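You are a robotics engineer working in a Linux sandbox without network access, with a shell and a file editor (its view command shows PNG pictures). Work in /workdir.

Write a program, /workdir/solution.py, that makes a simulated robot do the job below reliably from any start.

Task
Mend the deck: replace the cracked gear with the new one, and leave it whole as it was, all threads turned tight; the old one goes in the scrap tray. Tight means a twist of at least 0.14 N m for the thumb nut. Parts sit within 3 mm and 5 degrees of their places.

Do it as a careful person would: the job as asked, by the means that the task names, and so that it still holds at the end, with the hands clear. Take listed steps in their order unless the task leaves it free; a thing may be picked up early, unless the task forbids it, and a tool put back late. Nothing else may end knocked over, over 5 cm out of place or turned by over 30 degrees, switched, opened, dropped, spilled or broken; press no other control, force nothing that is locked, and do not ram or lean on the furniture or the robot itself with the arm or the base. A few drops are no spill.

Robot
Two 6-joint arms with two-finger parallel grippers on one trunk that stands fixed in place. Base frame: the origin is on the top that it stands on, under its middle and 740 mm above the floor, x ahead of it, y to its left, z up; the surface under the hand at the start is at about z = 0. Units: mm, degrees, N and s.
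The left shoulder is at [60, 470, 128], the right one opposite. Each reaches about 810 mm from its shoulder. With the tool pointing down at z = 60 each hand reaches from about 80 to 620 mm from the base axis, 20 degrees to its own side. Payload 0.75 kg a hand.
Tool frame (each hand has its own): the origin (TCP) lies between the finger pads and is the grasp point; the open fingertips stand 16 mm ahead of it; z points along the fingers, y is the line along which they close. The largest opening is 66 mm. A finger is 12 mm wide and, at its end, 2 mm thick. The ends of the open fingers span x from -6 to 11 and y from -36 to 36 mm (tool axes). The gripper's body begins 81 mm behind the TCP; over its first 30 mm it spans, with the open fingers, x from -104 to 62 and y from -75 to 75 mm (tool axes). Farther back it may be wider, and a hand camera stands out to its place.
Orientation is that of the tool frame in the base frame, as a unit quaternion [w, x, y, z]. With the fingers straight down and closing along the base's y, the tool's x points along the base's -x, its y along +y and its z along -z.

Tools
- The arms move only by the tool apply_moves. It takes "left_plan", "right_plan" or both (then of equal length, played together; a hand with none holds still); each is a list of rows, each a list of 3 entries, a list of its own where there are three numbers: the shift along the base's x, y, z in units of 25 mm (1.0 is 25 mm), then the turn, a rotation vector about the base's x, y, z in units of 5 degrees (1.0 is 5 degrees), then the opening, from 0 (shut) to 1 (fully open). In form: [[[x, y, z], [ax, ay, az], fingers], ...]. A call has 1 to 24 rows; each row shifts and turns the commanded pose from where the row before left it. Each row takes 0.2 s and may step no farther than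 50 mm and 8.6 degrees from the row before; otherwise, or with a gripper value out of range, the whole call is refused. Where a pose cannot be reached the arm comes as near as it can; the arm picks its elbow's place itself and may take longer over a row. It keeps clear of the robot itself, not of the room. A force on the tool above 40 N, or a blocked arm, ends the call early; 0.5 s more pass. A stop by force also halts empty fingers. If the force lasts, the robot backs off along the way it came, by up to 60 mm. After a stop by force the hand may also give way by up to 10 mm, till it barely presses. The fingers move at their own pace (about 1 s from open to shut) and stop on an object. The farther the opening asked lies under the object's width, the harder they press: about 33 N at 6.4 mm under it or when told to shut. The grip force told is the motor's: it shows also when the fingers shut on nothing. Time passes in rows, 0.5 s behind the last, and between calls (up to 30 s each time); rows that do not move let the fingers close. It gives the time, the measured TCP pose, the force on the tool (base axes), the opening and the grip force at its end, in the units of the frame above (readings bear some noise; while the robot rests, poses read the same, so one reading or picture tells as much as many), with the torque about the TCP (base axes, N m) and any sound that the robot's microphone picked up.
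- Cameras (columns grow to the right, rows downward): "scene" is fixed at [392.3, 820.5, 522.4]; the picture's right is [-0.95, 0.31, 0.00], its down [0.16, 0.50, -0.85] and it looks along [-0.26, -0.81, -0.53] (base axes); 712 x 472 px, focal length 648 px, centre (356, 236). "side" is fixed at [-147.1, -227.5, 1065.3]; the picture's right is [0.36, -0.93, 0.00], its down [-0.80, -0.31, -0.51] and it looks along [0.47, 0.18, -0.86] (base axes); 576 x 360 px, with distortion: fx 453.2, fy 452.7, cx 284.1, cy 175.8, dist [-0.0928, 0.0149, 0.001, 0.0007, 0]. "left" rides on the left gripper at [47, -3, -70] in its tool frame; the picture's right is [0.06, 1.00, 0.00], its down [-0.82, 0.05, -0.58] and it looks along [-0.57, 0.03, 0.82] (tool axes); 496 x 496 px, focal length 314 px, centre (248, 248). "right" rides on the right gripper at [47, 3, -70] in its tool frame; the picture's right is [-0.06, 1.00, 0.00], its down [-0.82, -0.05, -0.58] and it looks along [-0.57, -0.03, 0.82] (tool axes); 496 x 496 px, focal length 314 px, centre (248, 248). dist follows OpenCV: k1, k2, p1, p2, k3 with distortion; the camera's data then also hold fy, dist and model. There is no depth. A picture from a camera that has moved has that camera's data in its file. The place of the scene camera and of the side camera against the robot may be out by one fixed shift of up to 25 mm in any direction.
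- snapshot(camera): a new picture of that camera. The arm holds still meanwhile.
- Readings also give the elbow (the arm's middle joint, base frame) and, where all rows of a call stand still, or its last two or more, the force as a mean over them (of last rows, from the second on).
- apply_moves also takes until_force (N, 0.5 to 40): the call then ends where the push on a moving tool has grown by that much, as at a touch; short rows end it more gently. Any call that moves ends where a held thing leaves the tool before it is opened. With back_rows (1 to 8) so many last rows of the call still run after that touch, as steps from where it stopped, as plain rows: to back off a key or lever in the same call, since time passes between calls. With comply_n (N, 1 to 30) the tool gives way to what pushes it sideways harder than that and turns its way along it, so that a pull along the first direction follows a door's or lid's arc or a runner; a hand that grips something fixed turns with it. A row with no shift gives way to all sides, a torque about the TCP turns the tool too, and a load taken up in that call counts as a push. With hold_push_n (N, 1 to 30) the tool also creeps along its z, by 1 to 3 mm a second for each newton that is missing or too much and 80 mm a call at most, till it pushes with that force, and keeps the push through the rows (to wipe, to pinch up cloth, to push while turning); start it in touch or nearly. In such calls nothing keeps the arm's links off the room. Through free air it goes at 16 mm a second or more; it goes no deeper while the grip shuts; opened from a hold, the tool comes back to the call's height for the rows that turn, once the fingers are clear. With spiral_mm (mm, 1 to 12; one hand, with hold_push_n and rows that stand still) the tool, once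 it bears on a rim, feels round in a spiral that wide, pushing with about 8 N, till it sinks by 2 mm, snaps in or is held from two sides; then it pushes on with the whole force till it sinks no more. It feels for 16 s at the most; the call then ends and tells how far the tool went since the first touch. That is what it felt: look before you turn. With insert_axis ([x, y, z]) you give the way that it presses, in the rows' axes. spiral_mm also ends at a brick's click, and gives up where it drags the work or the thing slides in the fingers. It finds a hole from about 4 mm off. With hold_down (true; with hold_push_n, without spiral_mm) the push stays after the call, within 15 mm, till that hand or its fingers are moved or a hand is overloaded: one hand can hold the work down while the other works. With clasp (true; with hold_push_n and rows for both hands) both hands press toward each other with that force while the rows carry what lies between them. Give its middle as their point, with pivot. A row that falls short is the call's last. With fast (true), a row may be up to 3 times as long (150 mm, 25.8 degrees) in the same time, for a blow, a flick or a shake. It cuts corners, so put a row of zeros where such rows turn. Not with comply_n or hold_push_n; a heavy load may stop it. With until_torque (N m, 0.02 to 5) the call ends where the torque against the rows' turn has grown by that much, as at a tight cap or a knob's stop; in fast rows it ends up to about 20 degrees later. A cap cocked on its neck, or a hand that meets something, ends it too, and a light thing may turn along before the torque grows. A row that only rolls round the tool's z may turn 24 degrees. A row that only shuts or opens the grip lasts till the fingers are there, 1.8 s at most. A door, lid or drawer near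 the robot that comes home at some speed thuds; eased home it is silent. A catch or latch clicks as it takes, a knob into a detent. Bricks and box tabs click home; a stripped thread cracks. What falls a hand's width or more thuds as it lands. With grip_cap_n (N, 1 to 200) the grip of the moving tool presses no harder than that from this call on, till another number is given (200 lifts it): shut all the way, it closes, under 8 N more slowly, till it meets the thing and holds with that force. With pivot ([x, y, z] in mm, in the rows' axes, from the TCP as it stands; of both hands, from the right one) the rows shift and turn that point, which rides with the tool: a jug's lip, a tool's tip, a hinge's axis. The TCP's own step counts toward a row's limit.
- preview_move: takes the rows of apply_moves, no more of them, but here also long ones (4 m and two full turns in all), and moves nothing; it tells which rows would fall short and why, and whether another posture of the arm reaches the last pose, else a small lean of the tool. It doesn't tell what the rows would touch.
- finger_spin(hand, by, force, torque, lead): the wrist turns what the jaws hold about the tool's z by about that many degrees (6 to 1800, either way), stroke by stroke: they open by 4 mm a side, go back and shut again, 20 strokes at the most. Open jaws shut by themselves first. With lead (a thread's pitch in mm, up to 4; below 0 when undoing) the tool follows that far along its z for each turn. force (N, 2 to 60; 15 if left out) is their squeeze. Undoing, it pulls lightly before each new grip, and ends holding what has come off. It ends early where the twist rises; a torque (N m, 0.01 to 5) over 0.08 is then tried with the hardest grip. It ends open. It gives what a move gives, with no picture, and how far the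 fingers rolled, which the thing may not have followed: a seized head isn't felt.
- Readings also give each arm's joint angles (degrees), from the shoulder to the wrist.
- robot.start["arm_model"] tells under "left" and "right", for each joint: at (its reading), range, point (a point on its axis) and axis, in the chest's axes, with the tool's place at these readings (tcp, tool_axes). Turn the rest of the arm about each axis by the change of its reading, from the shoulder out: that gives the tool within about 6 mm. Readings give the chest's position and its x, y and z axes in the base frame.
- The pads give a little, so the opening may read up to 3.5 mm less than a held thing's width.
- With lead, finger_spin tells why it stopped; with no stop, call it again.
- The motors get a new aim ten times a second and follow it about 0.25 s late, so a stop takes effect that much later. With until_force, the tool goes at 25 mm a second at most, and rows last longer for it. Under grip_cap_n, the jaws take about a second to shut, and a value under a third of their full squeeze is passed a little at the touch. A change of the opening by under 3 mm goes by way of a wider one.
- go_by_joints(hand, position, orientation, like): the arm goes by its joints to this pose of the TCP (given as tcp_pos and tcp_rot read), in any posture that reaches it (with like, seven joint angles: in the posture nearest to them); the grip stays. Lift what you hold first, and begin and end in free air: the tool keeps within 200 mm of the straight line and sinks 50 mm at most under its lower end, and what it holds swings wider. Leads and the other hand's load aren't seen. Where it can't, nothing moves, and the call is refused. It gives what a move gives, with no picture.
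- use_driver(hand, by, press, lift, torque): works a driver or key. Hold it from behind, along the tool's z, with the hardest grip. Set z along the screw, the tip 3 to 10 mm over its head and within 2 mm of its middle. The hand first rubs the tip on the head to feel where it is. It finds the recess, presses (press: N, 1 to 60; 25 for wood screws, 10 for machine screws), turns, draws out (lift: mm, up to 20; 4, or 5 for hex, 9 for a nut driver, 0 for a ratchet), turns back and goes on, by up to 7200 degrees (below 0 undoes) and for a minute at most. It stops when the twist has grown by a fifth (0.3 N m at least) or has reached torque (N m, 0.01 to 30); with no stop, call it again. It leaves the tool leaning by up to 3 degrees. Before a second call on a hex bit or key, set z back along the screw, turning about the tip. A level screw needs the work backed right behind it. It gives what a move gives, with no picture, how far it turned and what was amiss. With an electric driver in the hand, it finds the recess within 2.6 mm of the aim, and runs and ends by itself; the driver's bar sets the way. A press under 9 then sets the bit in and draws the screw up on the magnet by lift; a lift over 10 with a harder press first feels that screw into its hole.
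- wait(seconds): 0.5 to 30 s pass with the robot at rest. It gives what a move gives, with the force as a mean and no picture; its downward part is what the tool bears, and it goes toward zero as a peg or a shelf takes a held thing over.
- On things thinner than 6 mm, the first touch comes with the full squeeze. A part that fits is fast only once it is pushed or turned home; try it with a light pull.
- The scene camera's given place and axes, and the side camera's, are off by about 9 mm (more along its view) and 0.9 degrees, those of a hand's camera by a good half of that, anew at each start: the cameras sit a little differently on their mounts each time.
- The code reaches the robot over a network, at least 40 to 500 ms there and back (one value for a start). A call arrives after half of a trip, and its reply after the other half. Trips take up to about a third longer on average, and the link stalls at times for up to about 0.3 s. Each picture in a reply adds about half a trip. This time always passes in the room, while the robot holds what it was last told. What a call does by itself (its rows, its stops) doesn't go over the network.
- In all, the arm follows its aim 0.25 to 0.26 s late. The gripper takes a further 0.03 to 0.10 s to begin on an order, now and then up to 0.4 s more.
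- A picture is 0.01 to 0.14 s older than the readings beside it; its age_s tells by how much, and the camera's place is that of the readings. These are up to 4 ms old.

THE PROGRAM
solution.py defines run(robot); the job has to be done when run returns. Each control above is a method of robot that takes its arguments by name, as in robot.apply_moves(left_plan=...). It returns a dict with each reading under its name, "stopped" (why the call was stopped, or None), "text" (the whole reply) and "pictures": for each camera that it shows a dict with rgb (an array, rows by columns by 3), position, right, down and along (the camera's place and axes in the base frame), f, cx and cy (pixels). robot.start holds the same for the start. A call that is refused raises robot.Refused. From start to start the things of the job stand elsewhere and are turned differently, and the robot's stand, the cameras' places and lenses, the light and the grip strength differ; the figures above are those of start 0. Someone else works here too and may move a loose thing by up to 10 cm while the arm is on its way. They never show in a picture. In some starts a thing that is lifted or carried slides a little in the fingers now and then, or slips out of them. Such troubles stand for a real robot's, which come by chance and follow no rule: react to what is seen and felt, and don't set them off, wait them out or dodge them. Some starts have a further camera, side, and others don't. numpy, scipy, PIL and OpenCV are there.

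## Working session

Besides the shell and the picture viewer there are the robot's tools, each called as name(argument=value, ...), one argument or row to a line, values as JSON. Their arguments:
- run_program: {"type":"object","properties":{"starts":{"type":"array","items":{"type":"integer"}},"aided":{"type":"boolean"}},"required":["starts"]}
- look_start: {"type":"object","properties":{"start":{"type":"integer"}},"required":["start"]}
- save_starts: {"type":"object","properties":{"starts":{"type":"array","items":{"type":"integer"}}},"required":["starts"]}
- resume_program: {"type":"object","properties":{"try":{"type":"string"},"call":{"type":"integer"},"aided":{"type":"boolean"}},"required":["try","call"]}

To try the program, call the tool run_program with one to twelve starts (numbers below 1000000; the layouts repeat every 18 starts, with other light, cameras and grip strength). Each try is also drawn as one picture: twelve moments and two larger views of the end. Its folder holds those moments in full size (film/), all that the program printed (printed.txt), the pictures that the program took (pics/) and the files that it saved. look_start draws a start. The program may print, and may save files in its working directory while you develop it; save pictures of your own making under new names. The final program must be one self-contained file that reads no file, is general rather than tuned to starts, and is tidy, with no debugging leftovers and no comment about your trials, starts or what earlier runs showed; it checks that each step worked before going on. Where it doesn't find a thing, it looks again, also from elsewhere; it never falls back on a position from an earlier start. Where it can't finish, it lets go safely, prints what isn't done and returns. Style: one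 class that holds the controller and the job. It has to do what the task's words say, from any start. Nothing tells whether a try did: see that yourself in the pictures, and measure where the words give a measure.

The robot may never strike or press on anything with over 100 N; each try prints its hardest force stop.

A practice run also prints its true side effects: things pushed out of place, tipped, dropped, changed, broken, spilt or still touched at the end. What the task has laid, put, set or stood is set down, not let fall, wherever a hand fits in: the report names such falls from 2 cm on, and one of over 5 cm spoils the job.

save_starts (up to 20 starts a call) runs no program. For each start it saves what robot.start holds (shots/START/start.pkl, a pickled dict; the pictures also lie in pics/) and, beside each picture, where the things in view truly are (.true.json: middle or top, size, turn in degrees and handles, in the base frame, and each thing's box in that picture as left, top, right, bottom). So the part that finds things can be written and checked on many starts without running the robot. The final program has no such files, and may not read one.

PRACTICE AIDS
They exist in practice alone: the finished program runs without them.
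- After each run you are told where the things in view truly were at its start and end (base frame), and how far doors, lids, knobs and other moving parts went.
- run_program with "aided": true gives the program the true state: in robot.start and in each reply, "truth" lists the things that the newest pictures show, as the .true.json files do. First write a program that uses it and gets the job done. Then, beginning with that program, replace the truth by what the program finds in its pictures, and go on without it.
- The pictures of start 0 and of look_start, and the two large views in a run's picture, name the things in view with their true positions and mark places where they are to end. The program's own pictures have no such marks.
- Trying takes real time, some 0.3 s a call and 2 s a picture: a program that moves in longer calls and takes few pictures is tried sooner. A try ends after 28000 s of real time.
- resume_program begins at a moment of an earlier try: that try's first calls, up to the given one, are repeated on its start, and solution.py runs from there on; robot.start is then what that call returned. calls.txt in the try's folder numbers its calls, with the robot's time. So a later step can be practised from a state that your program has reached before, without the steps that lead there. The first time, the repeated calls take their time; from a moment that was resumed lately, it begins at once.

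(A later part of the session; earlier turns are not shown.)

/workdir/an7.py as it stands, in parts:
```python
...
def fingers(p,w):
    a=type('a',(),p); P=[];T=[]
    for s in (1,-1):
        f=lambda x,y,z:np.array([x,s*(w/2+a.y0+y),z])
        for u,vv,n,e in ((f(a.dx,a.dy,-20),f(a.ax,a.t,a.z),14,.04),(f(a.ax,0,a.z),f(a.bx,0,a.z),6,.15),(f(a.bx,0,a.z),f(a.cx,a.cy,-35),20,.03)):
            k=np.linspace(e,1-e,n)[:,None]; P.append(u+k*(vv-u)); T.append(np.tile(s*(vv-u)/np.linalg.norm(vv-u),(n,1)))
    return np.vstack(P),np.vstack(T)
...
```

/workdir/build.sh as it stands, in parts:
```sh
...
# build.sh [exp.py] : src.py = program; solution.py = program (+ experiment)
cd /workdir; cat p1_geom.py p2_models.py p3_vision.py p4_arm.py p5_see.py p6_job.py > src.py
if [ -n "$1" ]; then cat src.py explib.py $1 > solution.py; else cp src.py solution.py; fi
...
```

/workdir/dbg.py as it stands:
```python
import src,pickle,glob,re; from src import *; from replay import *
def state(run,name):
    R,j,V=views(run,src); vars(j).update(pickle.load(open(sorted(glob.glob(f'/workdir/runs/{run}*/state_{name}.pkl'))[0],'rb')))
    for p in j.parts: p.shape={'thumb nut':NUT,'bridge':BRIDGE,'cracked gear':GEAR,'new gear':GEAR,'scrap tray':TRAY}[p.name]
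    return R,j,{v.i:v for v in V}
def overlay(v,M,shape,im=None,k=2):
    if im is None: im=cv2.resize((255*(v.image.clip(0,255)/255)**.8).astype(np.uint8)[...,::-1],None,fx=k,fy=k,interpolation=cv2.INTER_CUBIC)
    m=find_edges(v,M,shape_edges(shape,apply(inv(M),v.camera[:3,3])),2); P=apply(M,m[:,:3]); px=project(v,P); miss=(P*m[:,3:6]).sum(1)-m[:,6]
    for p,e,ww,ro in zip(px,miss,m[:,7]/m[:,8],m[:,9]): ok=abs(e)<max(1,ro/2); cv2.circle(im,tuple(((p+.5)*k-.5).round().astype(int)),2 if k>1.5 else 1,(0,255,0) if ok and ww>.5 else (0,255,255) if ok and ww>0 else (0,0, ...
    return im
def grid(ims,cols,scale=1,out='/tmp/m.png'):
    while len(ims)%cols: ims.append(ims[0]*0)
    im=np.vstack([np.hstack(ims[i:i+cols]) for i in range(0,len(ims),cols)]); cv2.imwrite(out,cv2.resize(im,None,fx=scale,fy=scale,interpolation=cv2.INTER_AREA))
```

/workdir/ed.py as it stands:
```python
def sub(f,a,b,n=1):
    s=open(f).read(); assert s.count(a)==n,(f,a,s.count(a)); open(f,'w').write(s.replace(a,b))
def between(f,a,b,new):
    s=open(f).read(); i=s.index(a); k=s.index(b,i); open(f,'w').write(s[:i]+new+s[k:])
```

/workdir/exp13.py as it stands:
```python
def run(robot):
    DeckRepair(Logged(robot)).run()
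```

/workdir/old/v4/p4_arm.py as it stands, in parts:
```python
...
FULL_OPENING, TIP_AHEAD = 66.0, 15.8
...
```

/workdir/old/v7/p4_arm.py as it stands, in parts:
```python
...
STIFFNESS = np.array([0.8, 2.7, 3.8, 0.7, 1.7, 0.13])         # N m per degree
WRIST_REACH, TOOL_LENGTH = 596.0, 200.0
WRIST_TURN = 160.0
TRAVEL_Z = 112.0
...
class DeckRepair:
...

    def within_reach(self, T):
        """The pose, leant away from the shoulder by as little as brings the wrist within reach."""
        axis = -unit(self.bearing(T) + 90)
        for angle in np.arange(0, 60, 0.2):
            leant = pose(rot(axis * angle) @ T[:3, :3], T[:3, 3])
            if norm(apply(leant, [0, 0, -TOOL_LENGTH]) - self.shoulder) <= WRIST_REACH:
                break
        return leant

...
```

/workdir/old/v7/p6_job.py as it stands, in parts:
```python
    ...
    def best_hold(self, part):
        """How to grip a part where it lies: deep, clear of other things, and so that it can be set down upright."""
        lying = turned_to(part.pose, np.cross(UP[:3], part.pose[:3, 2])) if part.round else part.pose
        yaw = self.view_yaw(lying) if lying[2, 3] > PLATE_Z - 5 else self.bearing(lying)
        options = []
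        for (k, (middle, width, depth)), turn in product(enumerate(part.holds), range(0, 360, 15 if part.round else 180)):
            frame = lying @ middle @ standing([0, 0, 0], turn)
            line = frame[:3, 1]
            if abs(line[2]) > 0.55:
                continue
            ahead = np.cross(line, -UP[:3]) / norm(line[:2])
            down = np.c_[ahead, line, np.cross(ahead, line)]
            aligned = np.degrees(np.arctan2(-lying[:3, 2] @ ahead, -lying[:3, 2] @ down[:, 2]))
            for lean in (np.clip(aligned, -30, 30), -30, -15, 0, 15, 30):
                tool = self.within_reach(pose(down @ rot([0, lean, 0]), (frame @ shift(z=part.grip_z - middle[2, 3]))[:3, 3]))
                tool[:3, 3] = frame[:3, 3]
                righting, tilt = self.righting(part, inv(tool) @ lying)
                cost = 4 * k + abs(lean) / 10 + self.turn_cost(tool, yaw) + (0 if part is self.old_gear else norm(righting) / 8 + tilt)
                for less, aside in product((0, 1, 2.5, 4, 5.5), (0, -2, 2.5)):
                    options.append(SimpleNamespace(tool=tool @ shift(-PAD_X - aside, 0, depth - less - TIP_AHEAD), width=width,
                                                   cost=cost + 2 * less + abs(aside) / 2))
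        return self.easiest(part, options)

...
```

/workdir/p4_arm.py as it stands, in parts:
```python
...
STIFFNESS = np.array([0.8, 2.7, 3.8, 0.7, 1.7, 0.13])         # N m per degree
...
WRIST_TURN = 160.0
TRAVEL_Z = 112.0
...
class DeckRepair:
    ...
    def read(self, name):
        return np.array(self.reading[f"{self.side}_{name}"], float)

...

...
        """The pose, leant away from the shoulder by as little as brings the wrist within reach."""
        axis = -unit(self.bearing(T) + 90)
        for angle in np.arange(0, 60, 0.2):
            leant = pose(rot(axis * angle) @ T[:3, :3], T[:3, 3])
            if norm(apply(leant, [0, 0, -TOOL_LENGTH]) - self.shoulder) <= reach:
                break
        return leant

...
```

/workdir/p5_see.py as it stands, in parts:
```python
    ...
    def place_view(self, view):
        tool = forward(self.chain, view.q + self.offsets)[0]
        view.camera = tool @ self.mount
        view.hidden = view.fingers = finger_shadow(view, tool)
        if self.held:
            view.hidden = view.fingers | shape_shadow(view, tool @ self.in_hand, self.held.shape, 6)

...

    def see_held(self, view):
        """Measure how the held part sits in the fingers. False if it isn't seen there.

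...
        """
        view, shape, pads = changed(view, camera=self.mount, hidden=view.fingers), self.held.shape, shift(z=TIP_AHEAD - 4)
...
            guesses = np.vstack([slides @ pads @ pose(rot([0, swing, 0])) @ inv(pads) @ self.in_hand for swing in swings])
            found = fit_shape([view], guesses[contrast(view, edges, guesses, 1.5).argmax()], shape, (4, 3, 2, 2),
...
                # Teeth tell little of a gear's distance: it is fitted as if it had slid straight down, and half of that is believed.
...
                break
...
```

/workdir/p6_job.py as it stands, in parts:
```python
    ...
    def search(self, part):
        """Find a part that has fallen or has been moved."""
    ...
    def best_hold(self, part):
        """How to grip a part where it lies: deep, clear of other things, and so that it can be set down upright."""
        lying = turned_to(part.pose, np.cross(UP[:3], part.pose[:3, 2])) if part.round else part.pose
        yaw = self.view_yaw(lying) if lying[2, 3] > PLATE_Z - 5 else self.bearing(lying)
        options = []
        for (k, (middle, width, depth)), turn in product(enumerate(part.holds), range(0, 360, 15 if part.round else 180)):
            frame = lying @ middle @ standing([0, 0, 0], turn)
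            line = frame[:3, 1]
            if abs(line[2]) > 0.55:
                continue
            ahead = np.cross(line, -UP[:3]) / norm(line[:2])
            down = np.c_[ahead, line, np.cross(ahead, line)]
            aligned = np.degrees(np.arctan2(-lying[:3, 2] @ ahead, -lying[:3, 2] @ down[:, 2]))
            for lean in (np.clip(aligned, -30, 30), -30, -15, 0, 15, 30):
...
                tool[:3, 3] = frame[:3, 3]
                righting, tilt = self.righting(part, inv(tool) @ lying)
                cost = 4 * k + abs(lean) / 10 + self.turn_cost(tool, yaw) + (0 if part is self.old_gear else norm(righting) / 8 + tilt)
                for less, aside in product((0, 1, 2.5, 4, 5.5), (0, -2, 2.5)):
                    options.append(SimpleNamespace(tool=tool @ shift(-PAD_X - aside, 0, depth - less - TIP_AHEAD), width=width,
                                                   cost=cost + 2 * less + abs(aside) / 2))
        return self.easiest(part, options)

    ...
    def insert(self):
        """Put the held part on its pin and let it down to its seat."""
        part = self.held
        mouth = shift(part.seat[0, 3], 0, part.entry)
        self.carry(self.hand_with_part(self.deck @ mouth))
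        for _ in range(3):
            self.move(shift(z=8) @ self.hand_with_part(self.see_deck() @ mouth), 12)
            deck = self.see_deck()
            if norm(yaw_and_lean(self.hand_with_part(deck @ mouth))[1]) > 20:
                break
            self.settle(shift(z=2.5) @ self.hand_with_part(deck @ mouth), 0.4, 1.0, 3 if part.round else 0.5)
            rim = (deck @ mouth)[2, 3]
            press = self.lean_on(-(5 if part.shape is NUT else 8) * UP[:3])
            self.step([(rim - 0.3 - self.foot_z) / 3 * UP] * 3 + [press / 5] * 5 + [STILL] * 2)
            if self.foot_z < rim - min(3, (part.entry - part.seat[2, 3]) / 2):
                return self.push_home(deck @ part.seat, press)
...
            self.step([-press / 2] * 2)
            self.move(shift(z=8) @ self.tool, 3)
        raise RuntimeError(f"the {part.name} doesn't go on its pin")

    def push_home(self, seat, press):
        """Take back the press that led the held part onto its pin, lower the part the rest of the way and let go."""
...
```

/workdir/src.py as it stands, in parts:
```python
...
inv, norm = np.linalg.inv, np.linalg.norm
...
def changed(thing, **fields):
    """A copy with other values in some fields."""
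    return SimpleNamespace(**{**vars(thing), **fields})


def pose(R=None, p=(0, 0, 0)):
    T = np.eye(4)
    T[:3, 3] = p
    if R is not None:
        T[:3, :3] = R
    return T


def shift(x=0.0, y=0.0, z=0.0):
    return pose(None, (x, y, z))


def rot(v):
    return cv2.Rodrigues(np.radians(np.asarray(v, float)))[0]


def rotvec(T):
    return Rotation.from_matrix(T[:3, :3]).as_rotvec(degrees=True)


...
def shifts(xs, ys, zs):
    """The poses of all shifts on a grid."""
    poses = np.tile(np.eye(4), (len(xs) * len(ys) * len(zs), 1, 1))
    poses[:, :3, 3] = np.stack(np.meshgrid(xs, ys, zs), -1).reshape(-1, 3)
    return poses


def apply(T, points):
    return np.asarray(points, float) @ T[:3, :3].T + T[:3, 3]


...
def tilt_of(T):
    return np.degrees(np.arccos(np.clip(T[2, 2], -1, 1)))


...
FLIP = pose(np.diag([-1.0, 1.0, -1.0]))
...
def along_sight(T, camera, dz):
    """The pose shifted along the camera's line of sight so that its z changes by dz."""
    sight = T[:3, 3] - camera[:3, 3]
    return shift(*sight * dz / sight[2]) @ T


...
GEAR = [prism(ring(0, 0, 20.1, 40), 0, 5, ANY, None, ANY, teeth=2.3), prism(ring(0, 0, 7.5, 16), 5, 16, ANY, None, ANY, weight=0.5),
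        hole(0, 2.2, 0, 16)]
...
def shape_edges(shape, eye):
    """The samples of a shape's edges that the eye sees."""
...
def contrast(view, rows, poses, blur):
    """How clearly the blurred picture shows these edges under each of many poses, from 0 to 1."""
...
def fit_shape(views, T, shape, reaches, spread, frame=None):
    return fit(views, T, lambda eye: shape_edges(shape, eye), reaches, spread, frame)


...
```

```bash
cd /workdir && python3 - <<'E'
from ed import *
sub('p4_arm.py','''WRIST_REACH, TOOL_LENGTH = 596.0, 200.0
''','''TOOL_LENGTH = 200.0
WRIST_REACH, STEADY_REACH = 596.0, 577.0                      # past the second, the stretched arm dips as it settles
''')
sub('p4_arm.py','def within_reach(self, T):','def within_reach(self, T, reach=WRIST_REACH):')
sub('p4_arm.py','- self.shoulder) <= WRIST_REACH:','- self.shoulder) <= reach:')
sub('p6_job.py','''                tool = self.within_reach(pose(down @ rot([0, lean, 0]), (frame @ shift(z=part.grip_z - middle[2, 3]))[:3, 3]))
''','''                tool = pose(down @ rot([0, lean, 0]), apply(frame, [0, 0, part.grip_z - middle[2, 3]]))
                tool = self.within_reach(tool, STEADY_REACH)
''')
s=open('p5_see.py').read(); i=s.index('    def see_held(self, view):')
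open('p5_see.py','w').write(s[:i]+'''    def see_held(self, view):
        """Measure how the held part sits in the fingers. False if it isn't seen there.

        It is sought straight down the fingers, then along the pads too, then swung; a later find must be clearly better.
        """
        view, shape, pads = changed(view, camera=self.mount, hidden=view.fingers), self.held.shape, shift(z=TIP_AHEAD - 4)
        edges, best, least = shape_edges(shape, apply(inv(self.in_hand), self.mount[:3, 3])), None, 0.45
        for slips, swings in ([0], [0]), (np.arange(-7, 7.1, 0.5), [0]), ([0], range(-45, 46, 3)):
            slides, straight = shifts(slips, [0], np.arange(-5, 10, 0.5)), shape is GEAR and len(slips) == 1
            guesses = np.vstack([slides @ pads @ pose(rot([0, swing, 0])) @ inv(pads) @ self.in_hand for swing in swings])
            found = fit_shape([view], guesses[contrast(view, edges, guesses, 1.5).argmax()], shape, (4, 3, 2, 2),
                              (0.3, 2, 0.5, 0.06 if straight else 2, 0.3, 3), pads)
            if found.quality > least:
                # Teeth tell little of a gear's distance: it is fitted as if it had slid straight down, and half of that is believed.
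                back = (self.in_hand[2, 3] - found.pose[2, 3]) / 2 if straight else 0
                best, least = along_sight(found.pose, self.mount, back), found.quality + 0.15
            if least > 0.85:
                break
        if best is not None and shape is GEAR and tilt_of(FLIP @ best) < 12 and self.width == self.held.width:
            best = along_sight(best, self.mount, max(0, TIP_AHEAD + GEAR[0].z1 - best[2, 3]))   # the tips end at its disc
        self.in_hand = self.in_hand if best is None else best
        return best is not None

''')
sub('p6_job.py','''                return self.push_home(deck @ part.seat, press)
''','''                return self.push_home(deck @ part.seat, press)
            if self.push > 5:   # it stands on the pin's top, which tells how low it hangs
                self.in_hand = along_sight(self.in_hand, self.mount, max(0, self.foot_z - rim))
''')
E
./build.sh exp13.py; cat > an78.py <<'E'
# replays every see_held of some runs with the new code; prints those that differ from the logged result
from dbg import *
import sys
np.set_printoptions(precision=1,suppress=True)
tot=0
for r in sys.argv[1:]:
    R,j,V=state(r,'s01'); prev=None; part=None
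    for l in open(f'runs/{r}/trace.txt'):
        m=re.search(r'^ *(\d+) t\d+ grip (thumb nut|bridge|cracked gear|new gear) .*\] ([\d.]+) -> None \[([^\]]*)\]',l)
        if m: part=next(p for p in j.parts if p.name==m.group(2)); j.width=float(m.group(3)); prev=np.array(m.group(4).split(),float)
        m=re.search(r'^ *(\d+) t\d+ see_held ns -> (\w+) \[([^\]]*)\]',l)
        if m:
            now=np.array(m.group(3).split(),float); j.held=part; j.in_hand=inv(FLIP)@pose(rot(prev[3:]),prev[:3]); v=V[int(m.group(1))]; j.place_view(v)
            ok=j.see_held(v); T=FLIP@j.in_hand; new=np.r_[T[:3,3],rotvec(T)]; tot+=1
            if norm(new[:3]-now[:3])>0.9 or str(ok)!=m.group(2): print(r,m.group(1),part.name,'prev',prev[[0,2,4]],'old',m.group(2),now[[0,2,4]],'new',ok,new[[0,2,4]])
            prev=now
print(tot)
E
timeout 560 python3 an78.py $(cd runs; ls -d 034* 030*)
```

```text
030_start39 210 new gear prev [ -5.8 -20.9   0.4] old True [ -5.6 -20.1   1.4] new True [ -4.4 -21.8   0.8]
030_start51 187 new gear prev [ -4.5 -20.7   0.2] old True [ -4.  -19.9  -0.1] new True [ -4.  -20.8   1.4]
030_start51 189 new gear prev [ -4.  -19.9  -0.1] old True [ -4.3 -20.    1.4] new True [ -3.9 -20.8   1.1]
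034_start50 105 thumb nut prev [ -3.   -3.6 150.3] old False [ -3.   -3.6 150.3] new True [ -2.5  -7.4 150.2]
034_start57 272 new gear prev [ -4.2 -21.    0.6] old False [ -4.2 -21.    0.6] new True [ -9.3 -21.7   0.7]
034_start57 276 new gear prev [ -4.2 -21.    0.6] old False [ -4.2 -21.    0.6] new True [ -9.4 -21.6   1.2]
034_start57 278 new gear prev [ -4.2 -21.    0.6] old True [  3.9 -20.3 -44.8] new True [ -7.5 -24.5  -0. ]
034_start57 319 new gear prev [ -6.2 -20.7   0.6] old True [ -6.4 -20.4   2.3] new True [ -5.2 -22.1   1.5]
034_start58 202 new gear prev [ -1.5 -20.    0.2] old True [ -0.5 -17.5   2.4] new True [  2.2 -20.8   0.7]
034_start58 204 new gear prev [ -0.5 -17.5   2.4] old True [ -0.6 -17.5   3.8] new True [  2.3 -21.2   2.2]
034_start58 213 new gear prev [ -0.6 -17.5   3.8] old True [ -0.7 -17.6   4.8] new True [  2.3 -20.8   1.1]
034_start58 215 new gear prev [ -0.7 -17.6   4.8] old True [ -0.7 -17.6   4.9] new True [  2.3 -20.9   1.2]
034_start58 225 new gear prev [ -0.7 -17.6   4.9] old True [ -0.7 -17.5   4.5] new True [  0.9 -20.8   4.4]
034_start58 227 new gear prev [ -0.7 -17.5   4.5] old True [ -0.8 -17.6   5. ] new True [  0.8 -20.8   5. ]
034_start58 240 new gear prev [ -0.8 -17.6   5. ] old True [ -0.3 -17.2   2.4] new True [  1.4 -20.8   2.3]
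222
```

```bash
cd /workdir && ls && cat build.sh && cat exp13.py && wc -l p*.py solution.py
```

```text
__pycache__
an1.py
an10.py
an11.py
an12.py
an13.py
an14.py
an15.py
an16.py
an17.py
an18.py
an19.py
an2.py
an20.py
an21.py
an22.py
an23.py
an24.py
an25.py
an26.py
an27.py
an28.py
an29.py
an3.py
an30.py
an31.py
an32.py
an33.py
an34.py
an35.py
an36.py
an37.py
an38.py
an39.py
an4.py
an40.py
an41.py
an42.py
an43.py
an44.py
an45.py
an46.py
an47.py
an48.py
an49.py
an5.py
an50.py
an51.py
an52.py
an53.py
an54.py
an55.py
an56.py
an57.py
an58.py
an59.py
an6.py
an60.py
an61.py
an62.py
an63.py
an64.py
an65.py
an66.py
an67.py
an68.py
an69.py
an7.py
an70.py
an71.py
an72.py
an73.py
an74.py
an75.py
an76.py
an77.py
an78.py
an8.py
an9.py
build.sh
bundle.py
ctx.sh
dbg.py
devlib.py
dropdbg.py
drops.pkl
ed.py
ev.sh
exp1.py
exp10.py
exp11.py
exp12.py
exp13.py
exp14.py
exp15.py
exp16.py
exp17.py
exp18.py
exp2.py
exp3.py
exp4.py
exp5.py
exp6.py
exp7.py
exp8.py
exp9.py
explib.py
fingers.pkl
gearset.pkl
model0.py
mont.py
old
p1_geom.py
p2_models.py
p3_vision.py
p4_arm.py
p5_see.py
p6_job.py
pic.py
pics
poses0.pkl
poses1.pkl
poses2.pkl
replay.py
res.py
rough.pkl
rough0.pkl
rough1.pkl
runs
s8.pkl
shots
solution.py
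src.py
srch.py
srch2.py
start0
summ.py
summ.txt
tl.sh
vis.py
#!/bin/bash
# build.sh [exp.py] : src.py = program; solution.py = program (+ experiment)
cd /workdir; cat p1_geom.py p2_models.py p3_vision.py p4_arm.py p5_see.py p6_job.py > src.py
if [ -n "$1" ]; then cat src.py explib.py $1 > solution.py; else cp src.py solution.py; fi
python3 -m py_compile solution.py
def run(robot):
    DeckRepair(Logged(robot)).run()
   158 p1_geom.py
   104 p2_models.py
   266 p3_vision.py
   278 p4_arm.py
   270 p5_see.py
   650 p6_job.py
    12 pic.py
  1800 solution.py
  3538 total
```

```bash
cd /workdir && ./build.sh exp13.py && cat p6_job.py | sed -n 1,330p
```

```text
    # ------------------------------------------------------------ finding things

    def survey(self, places=WIDE_SURVEY):
        """Pictures of the bench from above."""
        views, self.opening = [], FULL_OPENING
        for radius, bearing in places:
            self.travel(hand_pose(self.shoulder + radius * unit(bearing), bearing), SURVEY_Z)
            views.append(self.look())
        return views

    def look_at(self, point, yaw, height=200, slant=18):
        """A picture from this height that shows a point clear of the fingers, seen at a slant from the tool's axis."""
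        goal = hand_pose([*point[:2], height], yaw)
        for _ in range(6):
            tool = self.within_reach(goal)
            eye, ray = (tool @ self.mount)[:3, 3], tool[:3, :3] @ rot([0, -slant, 0])[:, 2]
            goal[:2, 3] += 0.6 * (point - eye - ray * (point[2] - eye[2]) / ray[2])[:2]
        self.travel(goal, height)
        return self.look()

    def best_sighting(self, views, part):
        found = [found for found in (self.seek_part(view, part) for view in views) if found]
        return max(found, key=lambda found: found.match).pose if found else None

    def prepare(self):
        """Clear the right arm away, find the things and calibrate the left arm on the deck."""
        self.use("right")
        if self.tool[1, 3] > -300:
            self.move(hand_pose([270, -440, 300], 0), 40)
        self.use("left")
        views = self.survey(SURVEY)
        self.mount, quality = max((self.measure_mount(view) for view in views[:3]), key=lambda found: found[1])
        if quality < 0.75:
            raise RuntimeError("the camera doesn't show the fingers")
        mount = self.mount
        for view in views:
            self.place_view(view)
        self.learn_mat(views)
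        sightings = [(view, found) for view, found in ((view, self.seek_deck(view)) for view in views[1:]) if found]
        if not sightings:
            raise RuntimeError("the deck wasn't found")
        sightings = [max(sightings, key=lambda sighting: sighting[1].count)]
        self.calibrate(sightings, mount)
        for height, turn, lean in ((170, 0, 0), (130, 60, 0), (130, -60, 0), (135, 0, -15), (135, 0, 15)):
            yaw = self.bearing(self.deck) + turn
            self.move(hand_pose(self.deck[:3, 3] + [0, 0, height] - 25 * unit(yaw), yaw, lean * unit(yaw + 90)), 45)
            view = self.look()
            found = self.fit_deck(view, 12)
            if found.quality < 0.7:
                found = self.seek_deck(view)
            if found:
                sightings.append((view, found))
                error = self.calibrate(sightings, mount)
        if len(sightings) < 4 or error > 2:
            raise RuntimeError("the deck wasn't seen well enough")
        self.deck_home = self.deck[:3, 3]
        for view in views:
            self.place_view(view)
            self.clear |= self.map_bench(view)[1]
        for part in (self.new_gear, self.tray):
            part.pose = self.best_sighting(views, part)

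    def confirm(self, part):
        """Bring the hand over a loose thing and see whether it stands at its last place, or on the mat nearby."""
        for _ in range(3):
            last = part.pose
            if part is self.tray:
                self.carry(self.drawn_back(hand_pose(apply(last, [0, 0, 30]), self.bearing(last))))
            else:
                self.opening = part.width + 18
                self.travel(self.drawn_back(self.best_hold(part).tool))
            view = self.look()
            found = self.seek_part(view, part, last, 150)
            found = found.pose if found else self.locate(view, part, last)
            if found is None:
                break
            moved_by = norm(found[:2, 3] - last[:2, 3])
            part.pose = level(found, last[2, 3] if moved_by < 5 else None)
            self.note_bench(view, part.pose)
            if moved_by < 20:
                return True
        part.pose, part.leads = None, [last[:3, 3]]
        return False

    def hunt(self, part, place, reach):
        """Look at a place from four sides and search the pictures for a part in any posture; the best fit."""
        views, self.opening, bearing = [], FULL_OPENING, self.bearing(shift(*place))
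        for turn in np.array([-135, -45, 45, 135]) * (1 if self.q[5] < 0 else -1):
            view = self.look_at(np.r_[place[:2], 15], bearing + turn)
            deck = self.fit_deck(view, 3)
            if deck.quality > 0.6 and deck.count > 60:
                view.camera = self.deck @ inv(deck.pose) @ view.camera
            if all(norm(gap(view.camera, other.camera)) > 30 for other in views):
                views.append(view)
        found = self.best_pose(views, part, place, reach)
        return changed(found, merit=found.merit - 0.2 * (4 - len(views)), view=views[0])

    def likely_places(self, part):
        """Where to hunt for a part: where it was lost, at the deck, wherever the bench shows its like, and in the tray."""
        yield from part.leads
        yield apply(self.deck, [0, 14, 0])
        spots = sorted((spot for view in self.survey() for spot in self.spots(view, part)[:3]), key=lambda spot: -spot[0])
        yield from (T[:3, 3] for _, T in spots[:10] if 90 < self.radius(T) < 720)
        if self.tray.pose is not None:
            yield self.tray.pose[:3, 3]

    def search(self, part):
        """Find a part that has fallen or has been moved."""
        best, searched = None, []
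        for place in self.likely_places(part):
            if any(norm((place - other)[:2]) < 40 for other in searched):
                continue
            searched.append(place)
            found = self.hunt(part, place, 90)
            if found.merit > 0.25 and (found.merit < 0.6 or norm((found.pose[:3, 3] - place)[:2]) > 55):
                found = self.hunt(part, found.pose[:3, 3], 24)
            if best is None or found.merit > best.merit:
                best = found
            if best.merit > 0.45:
                break
        if best.merit < 0.3:
            raise RuntimeError(f"the {part.name} wasn't found")
        part.pose = best.pose
        self.note_bench(best.view, part.pose)

    def find(self, part):
        if part.pose is None or not self.confirm(part):
            self.search(part)

    def see_deck(self):
        """Look at the deck, and at what the hand holds, from where the hand is; the deck's pose as seen from here."""
        view = self.look()
        if self.held and not self.see_held(view):
            raise RuntimeError(f"the {self.held.name} isn't seen in the fingers")
        deck = self.track_deck(view)
        if deck is None:
            raise RuntimeError("the deck was lost from sight")
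        return deck

    def find_deck(self):
        """Look at the deck from high up; if it has been moved, search for it."""
        self.travel(hand_pose(self.deck[:3, 3], self.bearing(self.deck)), 170)
        view = self.look()
        if self.track_deck(view) is None:
            views = [view] + self.survey()
            sightings = [(view, found) for view, found in ((view, self.seek_deck(view)) for view in views) if found]
            if not sightings:
                raise RuntimeError("the deck wasn't found")
            view, found = max(sightings, key=lambda sighting: sighting[1].count)
            self.place_deck(found.pose)
            self.clear = np.any([self.map_bench(view)[1] for view in views], axis=0)

    def on_seat(self, part):
        """Look whether a part sits in its place on the deck; a nut may be anywhere along its stud."""
        self.travel(hand_pose((self.deck @ part.seat)[:3, 3], self.view_yaw(self.deck @ part.seat)))
        view = self.look()
        deck = self.track_deck(view)
        if deck is None:
            raise RuntimeError("the deck was lost from sight")
        found = self.locate(view, part, deck @ part.seat, (1, 1, 0.5, 0.3, 0.3, 3), 0.47 if part.fitted else 0.57)
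        off = np.full(6, np.inf) if found is None else gap(deck @ part.seat, found)
        if part.shape is NUT and 2.5 < abs(off[2]) < 7:
            z = np.clip(part.seat[2, 3] + off[2], NUT_Z, LOOSE_NUT_Z)
            part.seat[2, 3], off[2] = z, off[2] + part.seat[2, 3] - z
        part.fitted = bool(norm(off[:3]) < 2.5 and norm(off[3:]) < 3)
        if part.fitted:
            part.pose, part.leads = None, []
        return part.fitted

    # ------------------------------------------------------------ choosing places and holds

    def heights(self, part):
        """A guess at the height of what isn't bare mat, but for the deck, the tray and this part: what is wide may be tall."""
        taken = ~self.clear
        for T, solid in (self.deck, DECK[1]), (self.tray.pose, TRAY[0]), (part.pose, part.shape[0]):
            if T is not None:
                taken &= outside(solid, yaw_of(T), MAP - T[:2, 3]) > 16
        wide = cv2.morphologyEx(taken.astype(np.uint8), cv2.MORPH_OPEN, cv2.getStructuringElement(cv2.MORPH_ELLIPSE, (17, 17)))
        return np.maximum(26.0 * (clearance(~taken) < 10), 20 * wide + 5 * clearance(wide))

    def easiest(self, part, options):
        """Of some poses of the hand, each with a cost, the cheapest one within reach when what the hand would meet is added."""
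        things, heights, lift = self.things_but(part), self.heights(part), np.eye(4)
        if part.pose is not None:
            lift = shift(z=np.clip(depth_in(things, apply(part.pose, surface_of(part.shape))).max(), 0, 3))
            things.append((lift @ part.pose, part.shape))
        best, reachable = None, {}
        for option in sorted(options, key=lambda option: option.cost):
            if best and option.cost >= best.cost:
                break
            own = hand_points(option.width)
            points, body = apply(lift @ option.tool, own), own[:, 2] < -60
            cells = np.clip(np.round((points[:, :2] - MAP[0, 0]) / CELL).astype(int), 0, np.array(heights.shape) - 1)
            under = np.maximum(heights[tuple(cells.T)] - np.maximum(points[:, 2], 0), 0)
            overlap = depth_in(things, points) + np.minimum(0.5 + 0.08 * (TIP_AHEAD - own[:, 2]), 8)
            option.cost += 20 * max(0, overlap.max()) + 5 * np.minimum(under, 20).mean() + under[body].max() / 3
            if best is None or option.cost < best.cost:
                posture = tuple(np.round(option.tool[:3, :3].ravel() * 3))
                if posture not in reachable:
                    reachable[posture] = (self.radius(option.tool) > 200 and option.tool[2, 2] < -0.96) or self.can_reach(option.tool)
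                best = option if reachable[posture] else best
        if best is None:
            raise RuntimeError(f"the hand doesn't reach the place of the {part.name}")
        return best

    def turn_cost(self, tool, yaw):
        """The cost of a hand's pose for turning away from the best yaw, or past the wrist's stop."""
        own = yaw_and_lean(tool)[0]
        return abs(wrap(own - yaw)) / 30 + 1000 * (abs(wrap(own - self.bearing(tool))) > WRIST_TURN)

    def righting(self, part, in_hand):
        """The hand's lean, in its own axes, that brings a part nearest to upright, and the tilt that is left then."""
        up = in_hand[:3, 2] * (1 if part.round or in_hand[2, 2] < 0 else -1)
        lean, tilt = turn_between(up, -UP[:3]), np.degrees(np.arccos(np.clip(-up[2], -1, 1)))
        lean /= max(1, abs(lean[0]) / LEANS[0], lean[1] / LEANS[1], -lean[1] / LEANS[2])
        return lean, tilt - norm(lean)

    def best_hold(self, part):
        """How to grip a part where it lies: deep, clear of other things, and so that it can be set down upright."""
        lying = turned_to(part.pose, np.cross(UP[:3], part.pose[:3, 2])) if part.round else part.pose
        yaw = self.view_yaw(lying) if lying[2, 3] > PLATE_Z - 5 else self.bearing(lying)
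        options = []
        for (k, (middle, width, depth)), turn in product(enumerate(part.holds), range(0, 360, 15 if part.round else 180)):
            frame = lying @ middle @ standing([0, 0, 0], turn)
            line = frame[:3, 1]
            if abs(line[2]) > 0.55:
                continue
            ahead = np.cross(line, -UP[:3]) / norm(line[:2])
            down = np.c_[ahead, line, np.cross(ahead, line)]
            aligned = np.degrees(np.arctan2(-lying[:3, 2] @ ahead, -lying[:3, 2] @ down[:, 2]))
            for lean in (np.clip(aligned, -30, 30), -30, -15, 0, 15, 30):
                tool = pose(down @ rot([0, lean, 0]), apply(frame, [0, 0, part.grip_z - middle[2, 3]]))
                tool = self.within_reach(tool, STEADY_REACH)
                tool[:3, 3] = frame[:3, 3]
                righting, tilt = self.righting(part, inv(tool) @ lying)
                cost = 4 * k + abs(lean) / 10 + self.turn_cost(tool, yaw) + (0 if part is self.old_gear else norm(righting) / 8 + tilt)
                for less, aside in product((0, 1, 2.5, 4, 5.5), (0, -2, 2.5)):
                    options.append(SimpleNamespace(tool=tool @ shift(-PAD_X - aside, 0, depth - less - TIP_AHEAD), width=width,
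                                                   cost=cost + 2 * less + abs(aside) / 2))
        return self.easiest(part, options)

    def resting(self, tool, place):
        """The hand's pose, shifted so that the held part is centred on a place and reaches down to it."""
        for _ in range(3):
            tool = self.within_reach(tool)
            middle = tool @ self.in_hand @ middle_of(self.held.shape)
            tool = shift(*place[:3, 3] - [*middle[:2, 3], self.lowest(tool)]) @ tool
        return tool

    def best_laying(self, place, yaw):
        """The hand's pose that sets the held part down at a place, as nearly upright as the things around allow."""
        (righting, tilt), options = self.righting(self.held, self.in_hand), []
        if self.held is self.old_gear and tilt > 20:
            righting = np.zeros(3)
        for turn, part_way in product(range(-180, 180, 15), (1, 0.8, 0)):
            tool = self.resting(hand_pose(place[:3, 3], yaw + turn) @ pose(rot(part_way * righting)), place)
            cost = self.turn_cost(tool, yaw) + (1 - part_way) * norm(righting) * (0.2 if self.held is self.old_gear else 2)
            options.append(SimpleNamespace(tool=tool, width=self.width, cost=cost))
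        return self.easiest(self.held, options).tool

    def free_place(self, part):
        """A bare place on the mat near the deck, with room for the hand."""
        radius = norm(MAP - self.shoulder[:2], axis=2)
        room = np.minimum(clearance(self.clear) - (0 if part.round else 35), 52)
        merit = (room + np.minimum(clearance(self.heights(part) <= 26), 110) / 3 - norm(MAP - self.deck[:2, 3], axis=2) / 25
                 - np.maximum(np.abs(radius - 350) - 130, 0))
        cell = np.unravel_index(merit.argmax(), merit.shape)
        if room[cell] < 32:
            raise RuntimeError(f"there is no room to lay the {part.name} down")
        return shift(*MAP[cell])

    def view_yaw(self, place):
        """The hand's yaw over the deck from which its camera sees the most of it."""
        bearing = self.bearing(place)
        return bearing + np.clip(wrap(yaw_of(self.deck) + 90 - bearing), -WRIST_TURN + 20, WRIST_TURN - 20)

    def hand_on_deck(self, part, deck):
        """The hand's pose for gripping a part on its seat."""
        place = deck @ part.seat
        yaw = self.view_yaw(place) if part.round else self.bearing(place) + wrap(2 * (yaw_of(deck) - self.bearing(place))) / 2
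        return hand_pose(apply(place, [0, 0, part.grip_z]), yaw) @ shift(-PAD_X)

    def hand_with_part(self, place):
        """The hand's pose that brings the held part's foot to a place on the deck."""
        if self.held.round:
            return standing(place[:3, 3], self.view_yaw(place)) @ inv(self.in_hand)
        goal = place @ inv(self.in_hand)
        if abs(wrap(yaw_and_lean(goal)[0] - self.bearing(place))) > WRIST_TURN - 20:
            goal = place @ standing([0, 0, 0], 180) @ inv(self.in_hand)
        return goal

    # ------------------------------------------------------------ handling

    @property
    def foot_z(self):
        return (self.tool @ self.in_hand)[2, 3]

    def grip(self, part, place, goal, width):
        """From just above, sink to the goal, round a part that lies at this place, and shut the fingers on it."""
        for _ in range(4):
            rest = self.tool[2, 3] - goal[2, 3]
            if self.push > 5:   # the fingertips are down already, so the part lies higher than it seemed
                place = along_sight(place, self.tool @ self.mount, rest + 0.7)
            if rest < 1 or self.push > 5:
                break
            self.step([-min(rest, 3) / 2 * UP] * 2 + [STILL])
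        self.set_fingers(0)
        if not self.grips(width):
            raise RuntimeError(f"the fingers missed the {part.name}")
        self.held, self.width = part, width
        self.in_hand = inv(self.tool) @ (turned_to(place, self.tool[:3, 1]) if part.round else place)
        self.in_hand[1, 3] -= (self.in_hand @ middle_of(part.shape))[1, 3]

    def release(self):
        self.held = None
        if self.push > 8:
            self.ease()
        self.set_fingers(self.width + 10)

    def pick_up(self, part):
        """Take up a loose part as it lies."""
        self.find(part)
        hold = self.best_hold(part)
        goal, place = hold.tool, part.pose
        part.pose, part.leads, self.opening = None, [place[:3, 3]], hold.width + 14
        self.travel(goal @ shift(z=-40))
        for distance in (40, 8):
            self.move(goal @ shift(z=-distance))
            if self.push > 15:
                raise RuntimeError(f"the hand met something on its way to the {part.name}")
```

run_program(
  starts=[58],
  aided=true,
)

```text
start 58: the program ran to its end; ended at 690 s after 385 calls; force stops 0; side effects: none; picture: runs/037_start58/film.png
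truly, at the start (base frame, mm): tape deck middle [262.0, 115.0, 34.0], turned -84.0 degrees; reel hub middle [276.0, 138.0, 41.0], turned -84.0 degrees; reel hub middle [281.0, 96.0, 41.0], turned -84.0 degrees; gear middle [380.0, -28.0, 8.0], turned -33.0 degrees; gear bridge middle [249.0, 113.0, 55.0], turned -84.0 degrees; thumb nut middle [243.0, 165.0, 65.0], turned -84.0 degrees; thumb nut middle [254.0, 62.0, 65.0], turned -84.0 degrees; cracked gear middle [249.0, 113.0, 41.0], turned -84.0 degrees; scrap tray top [251.0, -90.0, 4.0], turned -57.0 degrees; scrap tray middle [251.0, -90.0, 10.0], turned -57.0 degrees; leaflet middle [544.0, 139.0, 133.0], turned -91.0 degrees; top frame middle [296.0, -315.0, 13.0], turned -92.0 degrees
truly, at the end (base frame, mm): tape deck middle [258.0, 120.0, 34.0], turned -86.0 degrees; reel hub middle [273.0, 142.0, 41.0], turned -86.0 degrees; reel hub middle [276.0, 100.0, 41.0], turned -86.0 degrees; gear middle [245.0, 119.0, 41.0], turned 62.0 degrees; gear bridge middle [245.0, 118.0, 54.0], turned -86.0 degrees; thumb nut middle [240.0, 170.0, 65.0], turned 65.0 degrees; thumb nut middle [248.0, 67.0, 65.0], turned 58.0 degrees; cracked gear middle [251.0, -90.0, 12.0], turned -162.0 degrees; scrap tray top [251.0, -90.0, 4.0], turned -57.0 degrees; scrap tray middle [251.0, -90.0, 10.0], turned -57.0 degrees; switch board middle [296.0, -435.0, 6.0], turned -87.0 degrees; keypad case middle [296.0, -560.0, 13.0], turned -90.0 degrees; leaflet middle [544.0, 139.0, 133.0], turned -91.0 degrees; top frame middle [296.0, -315.0, 13.0], turned -92.0 degrees; leaflet middle [565.0, -455.0, 133.0], turned -90.0 degrees
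The deck is mended.
```

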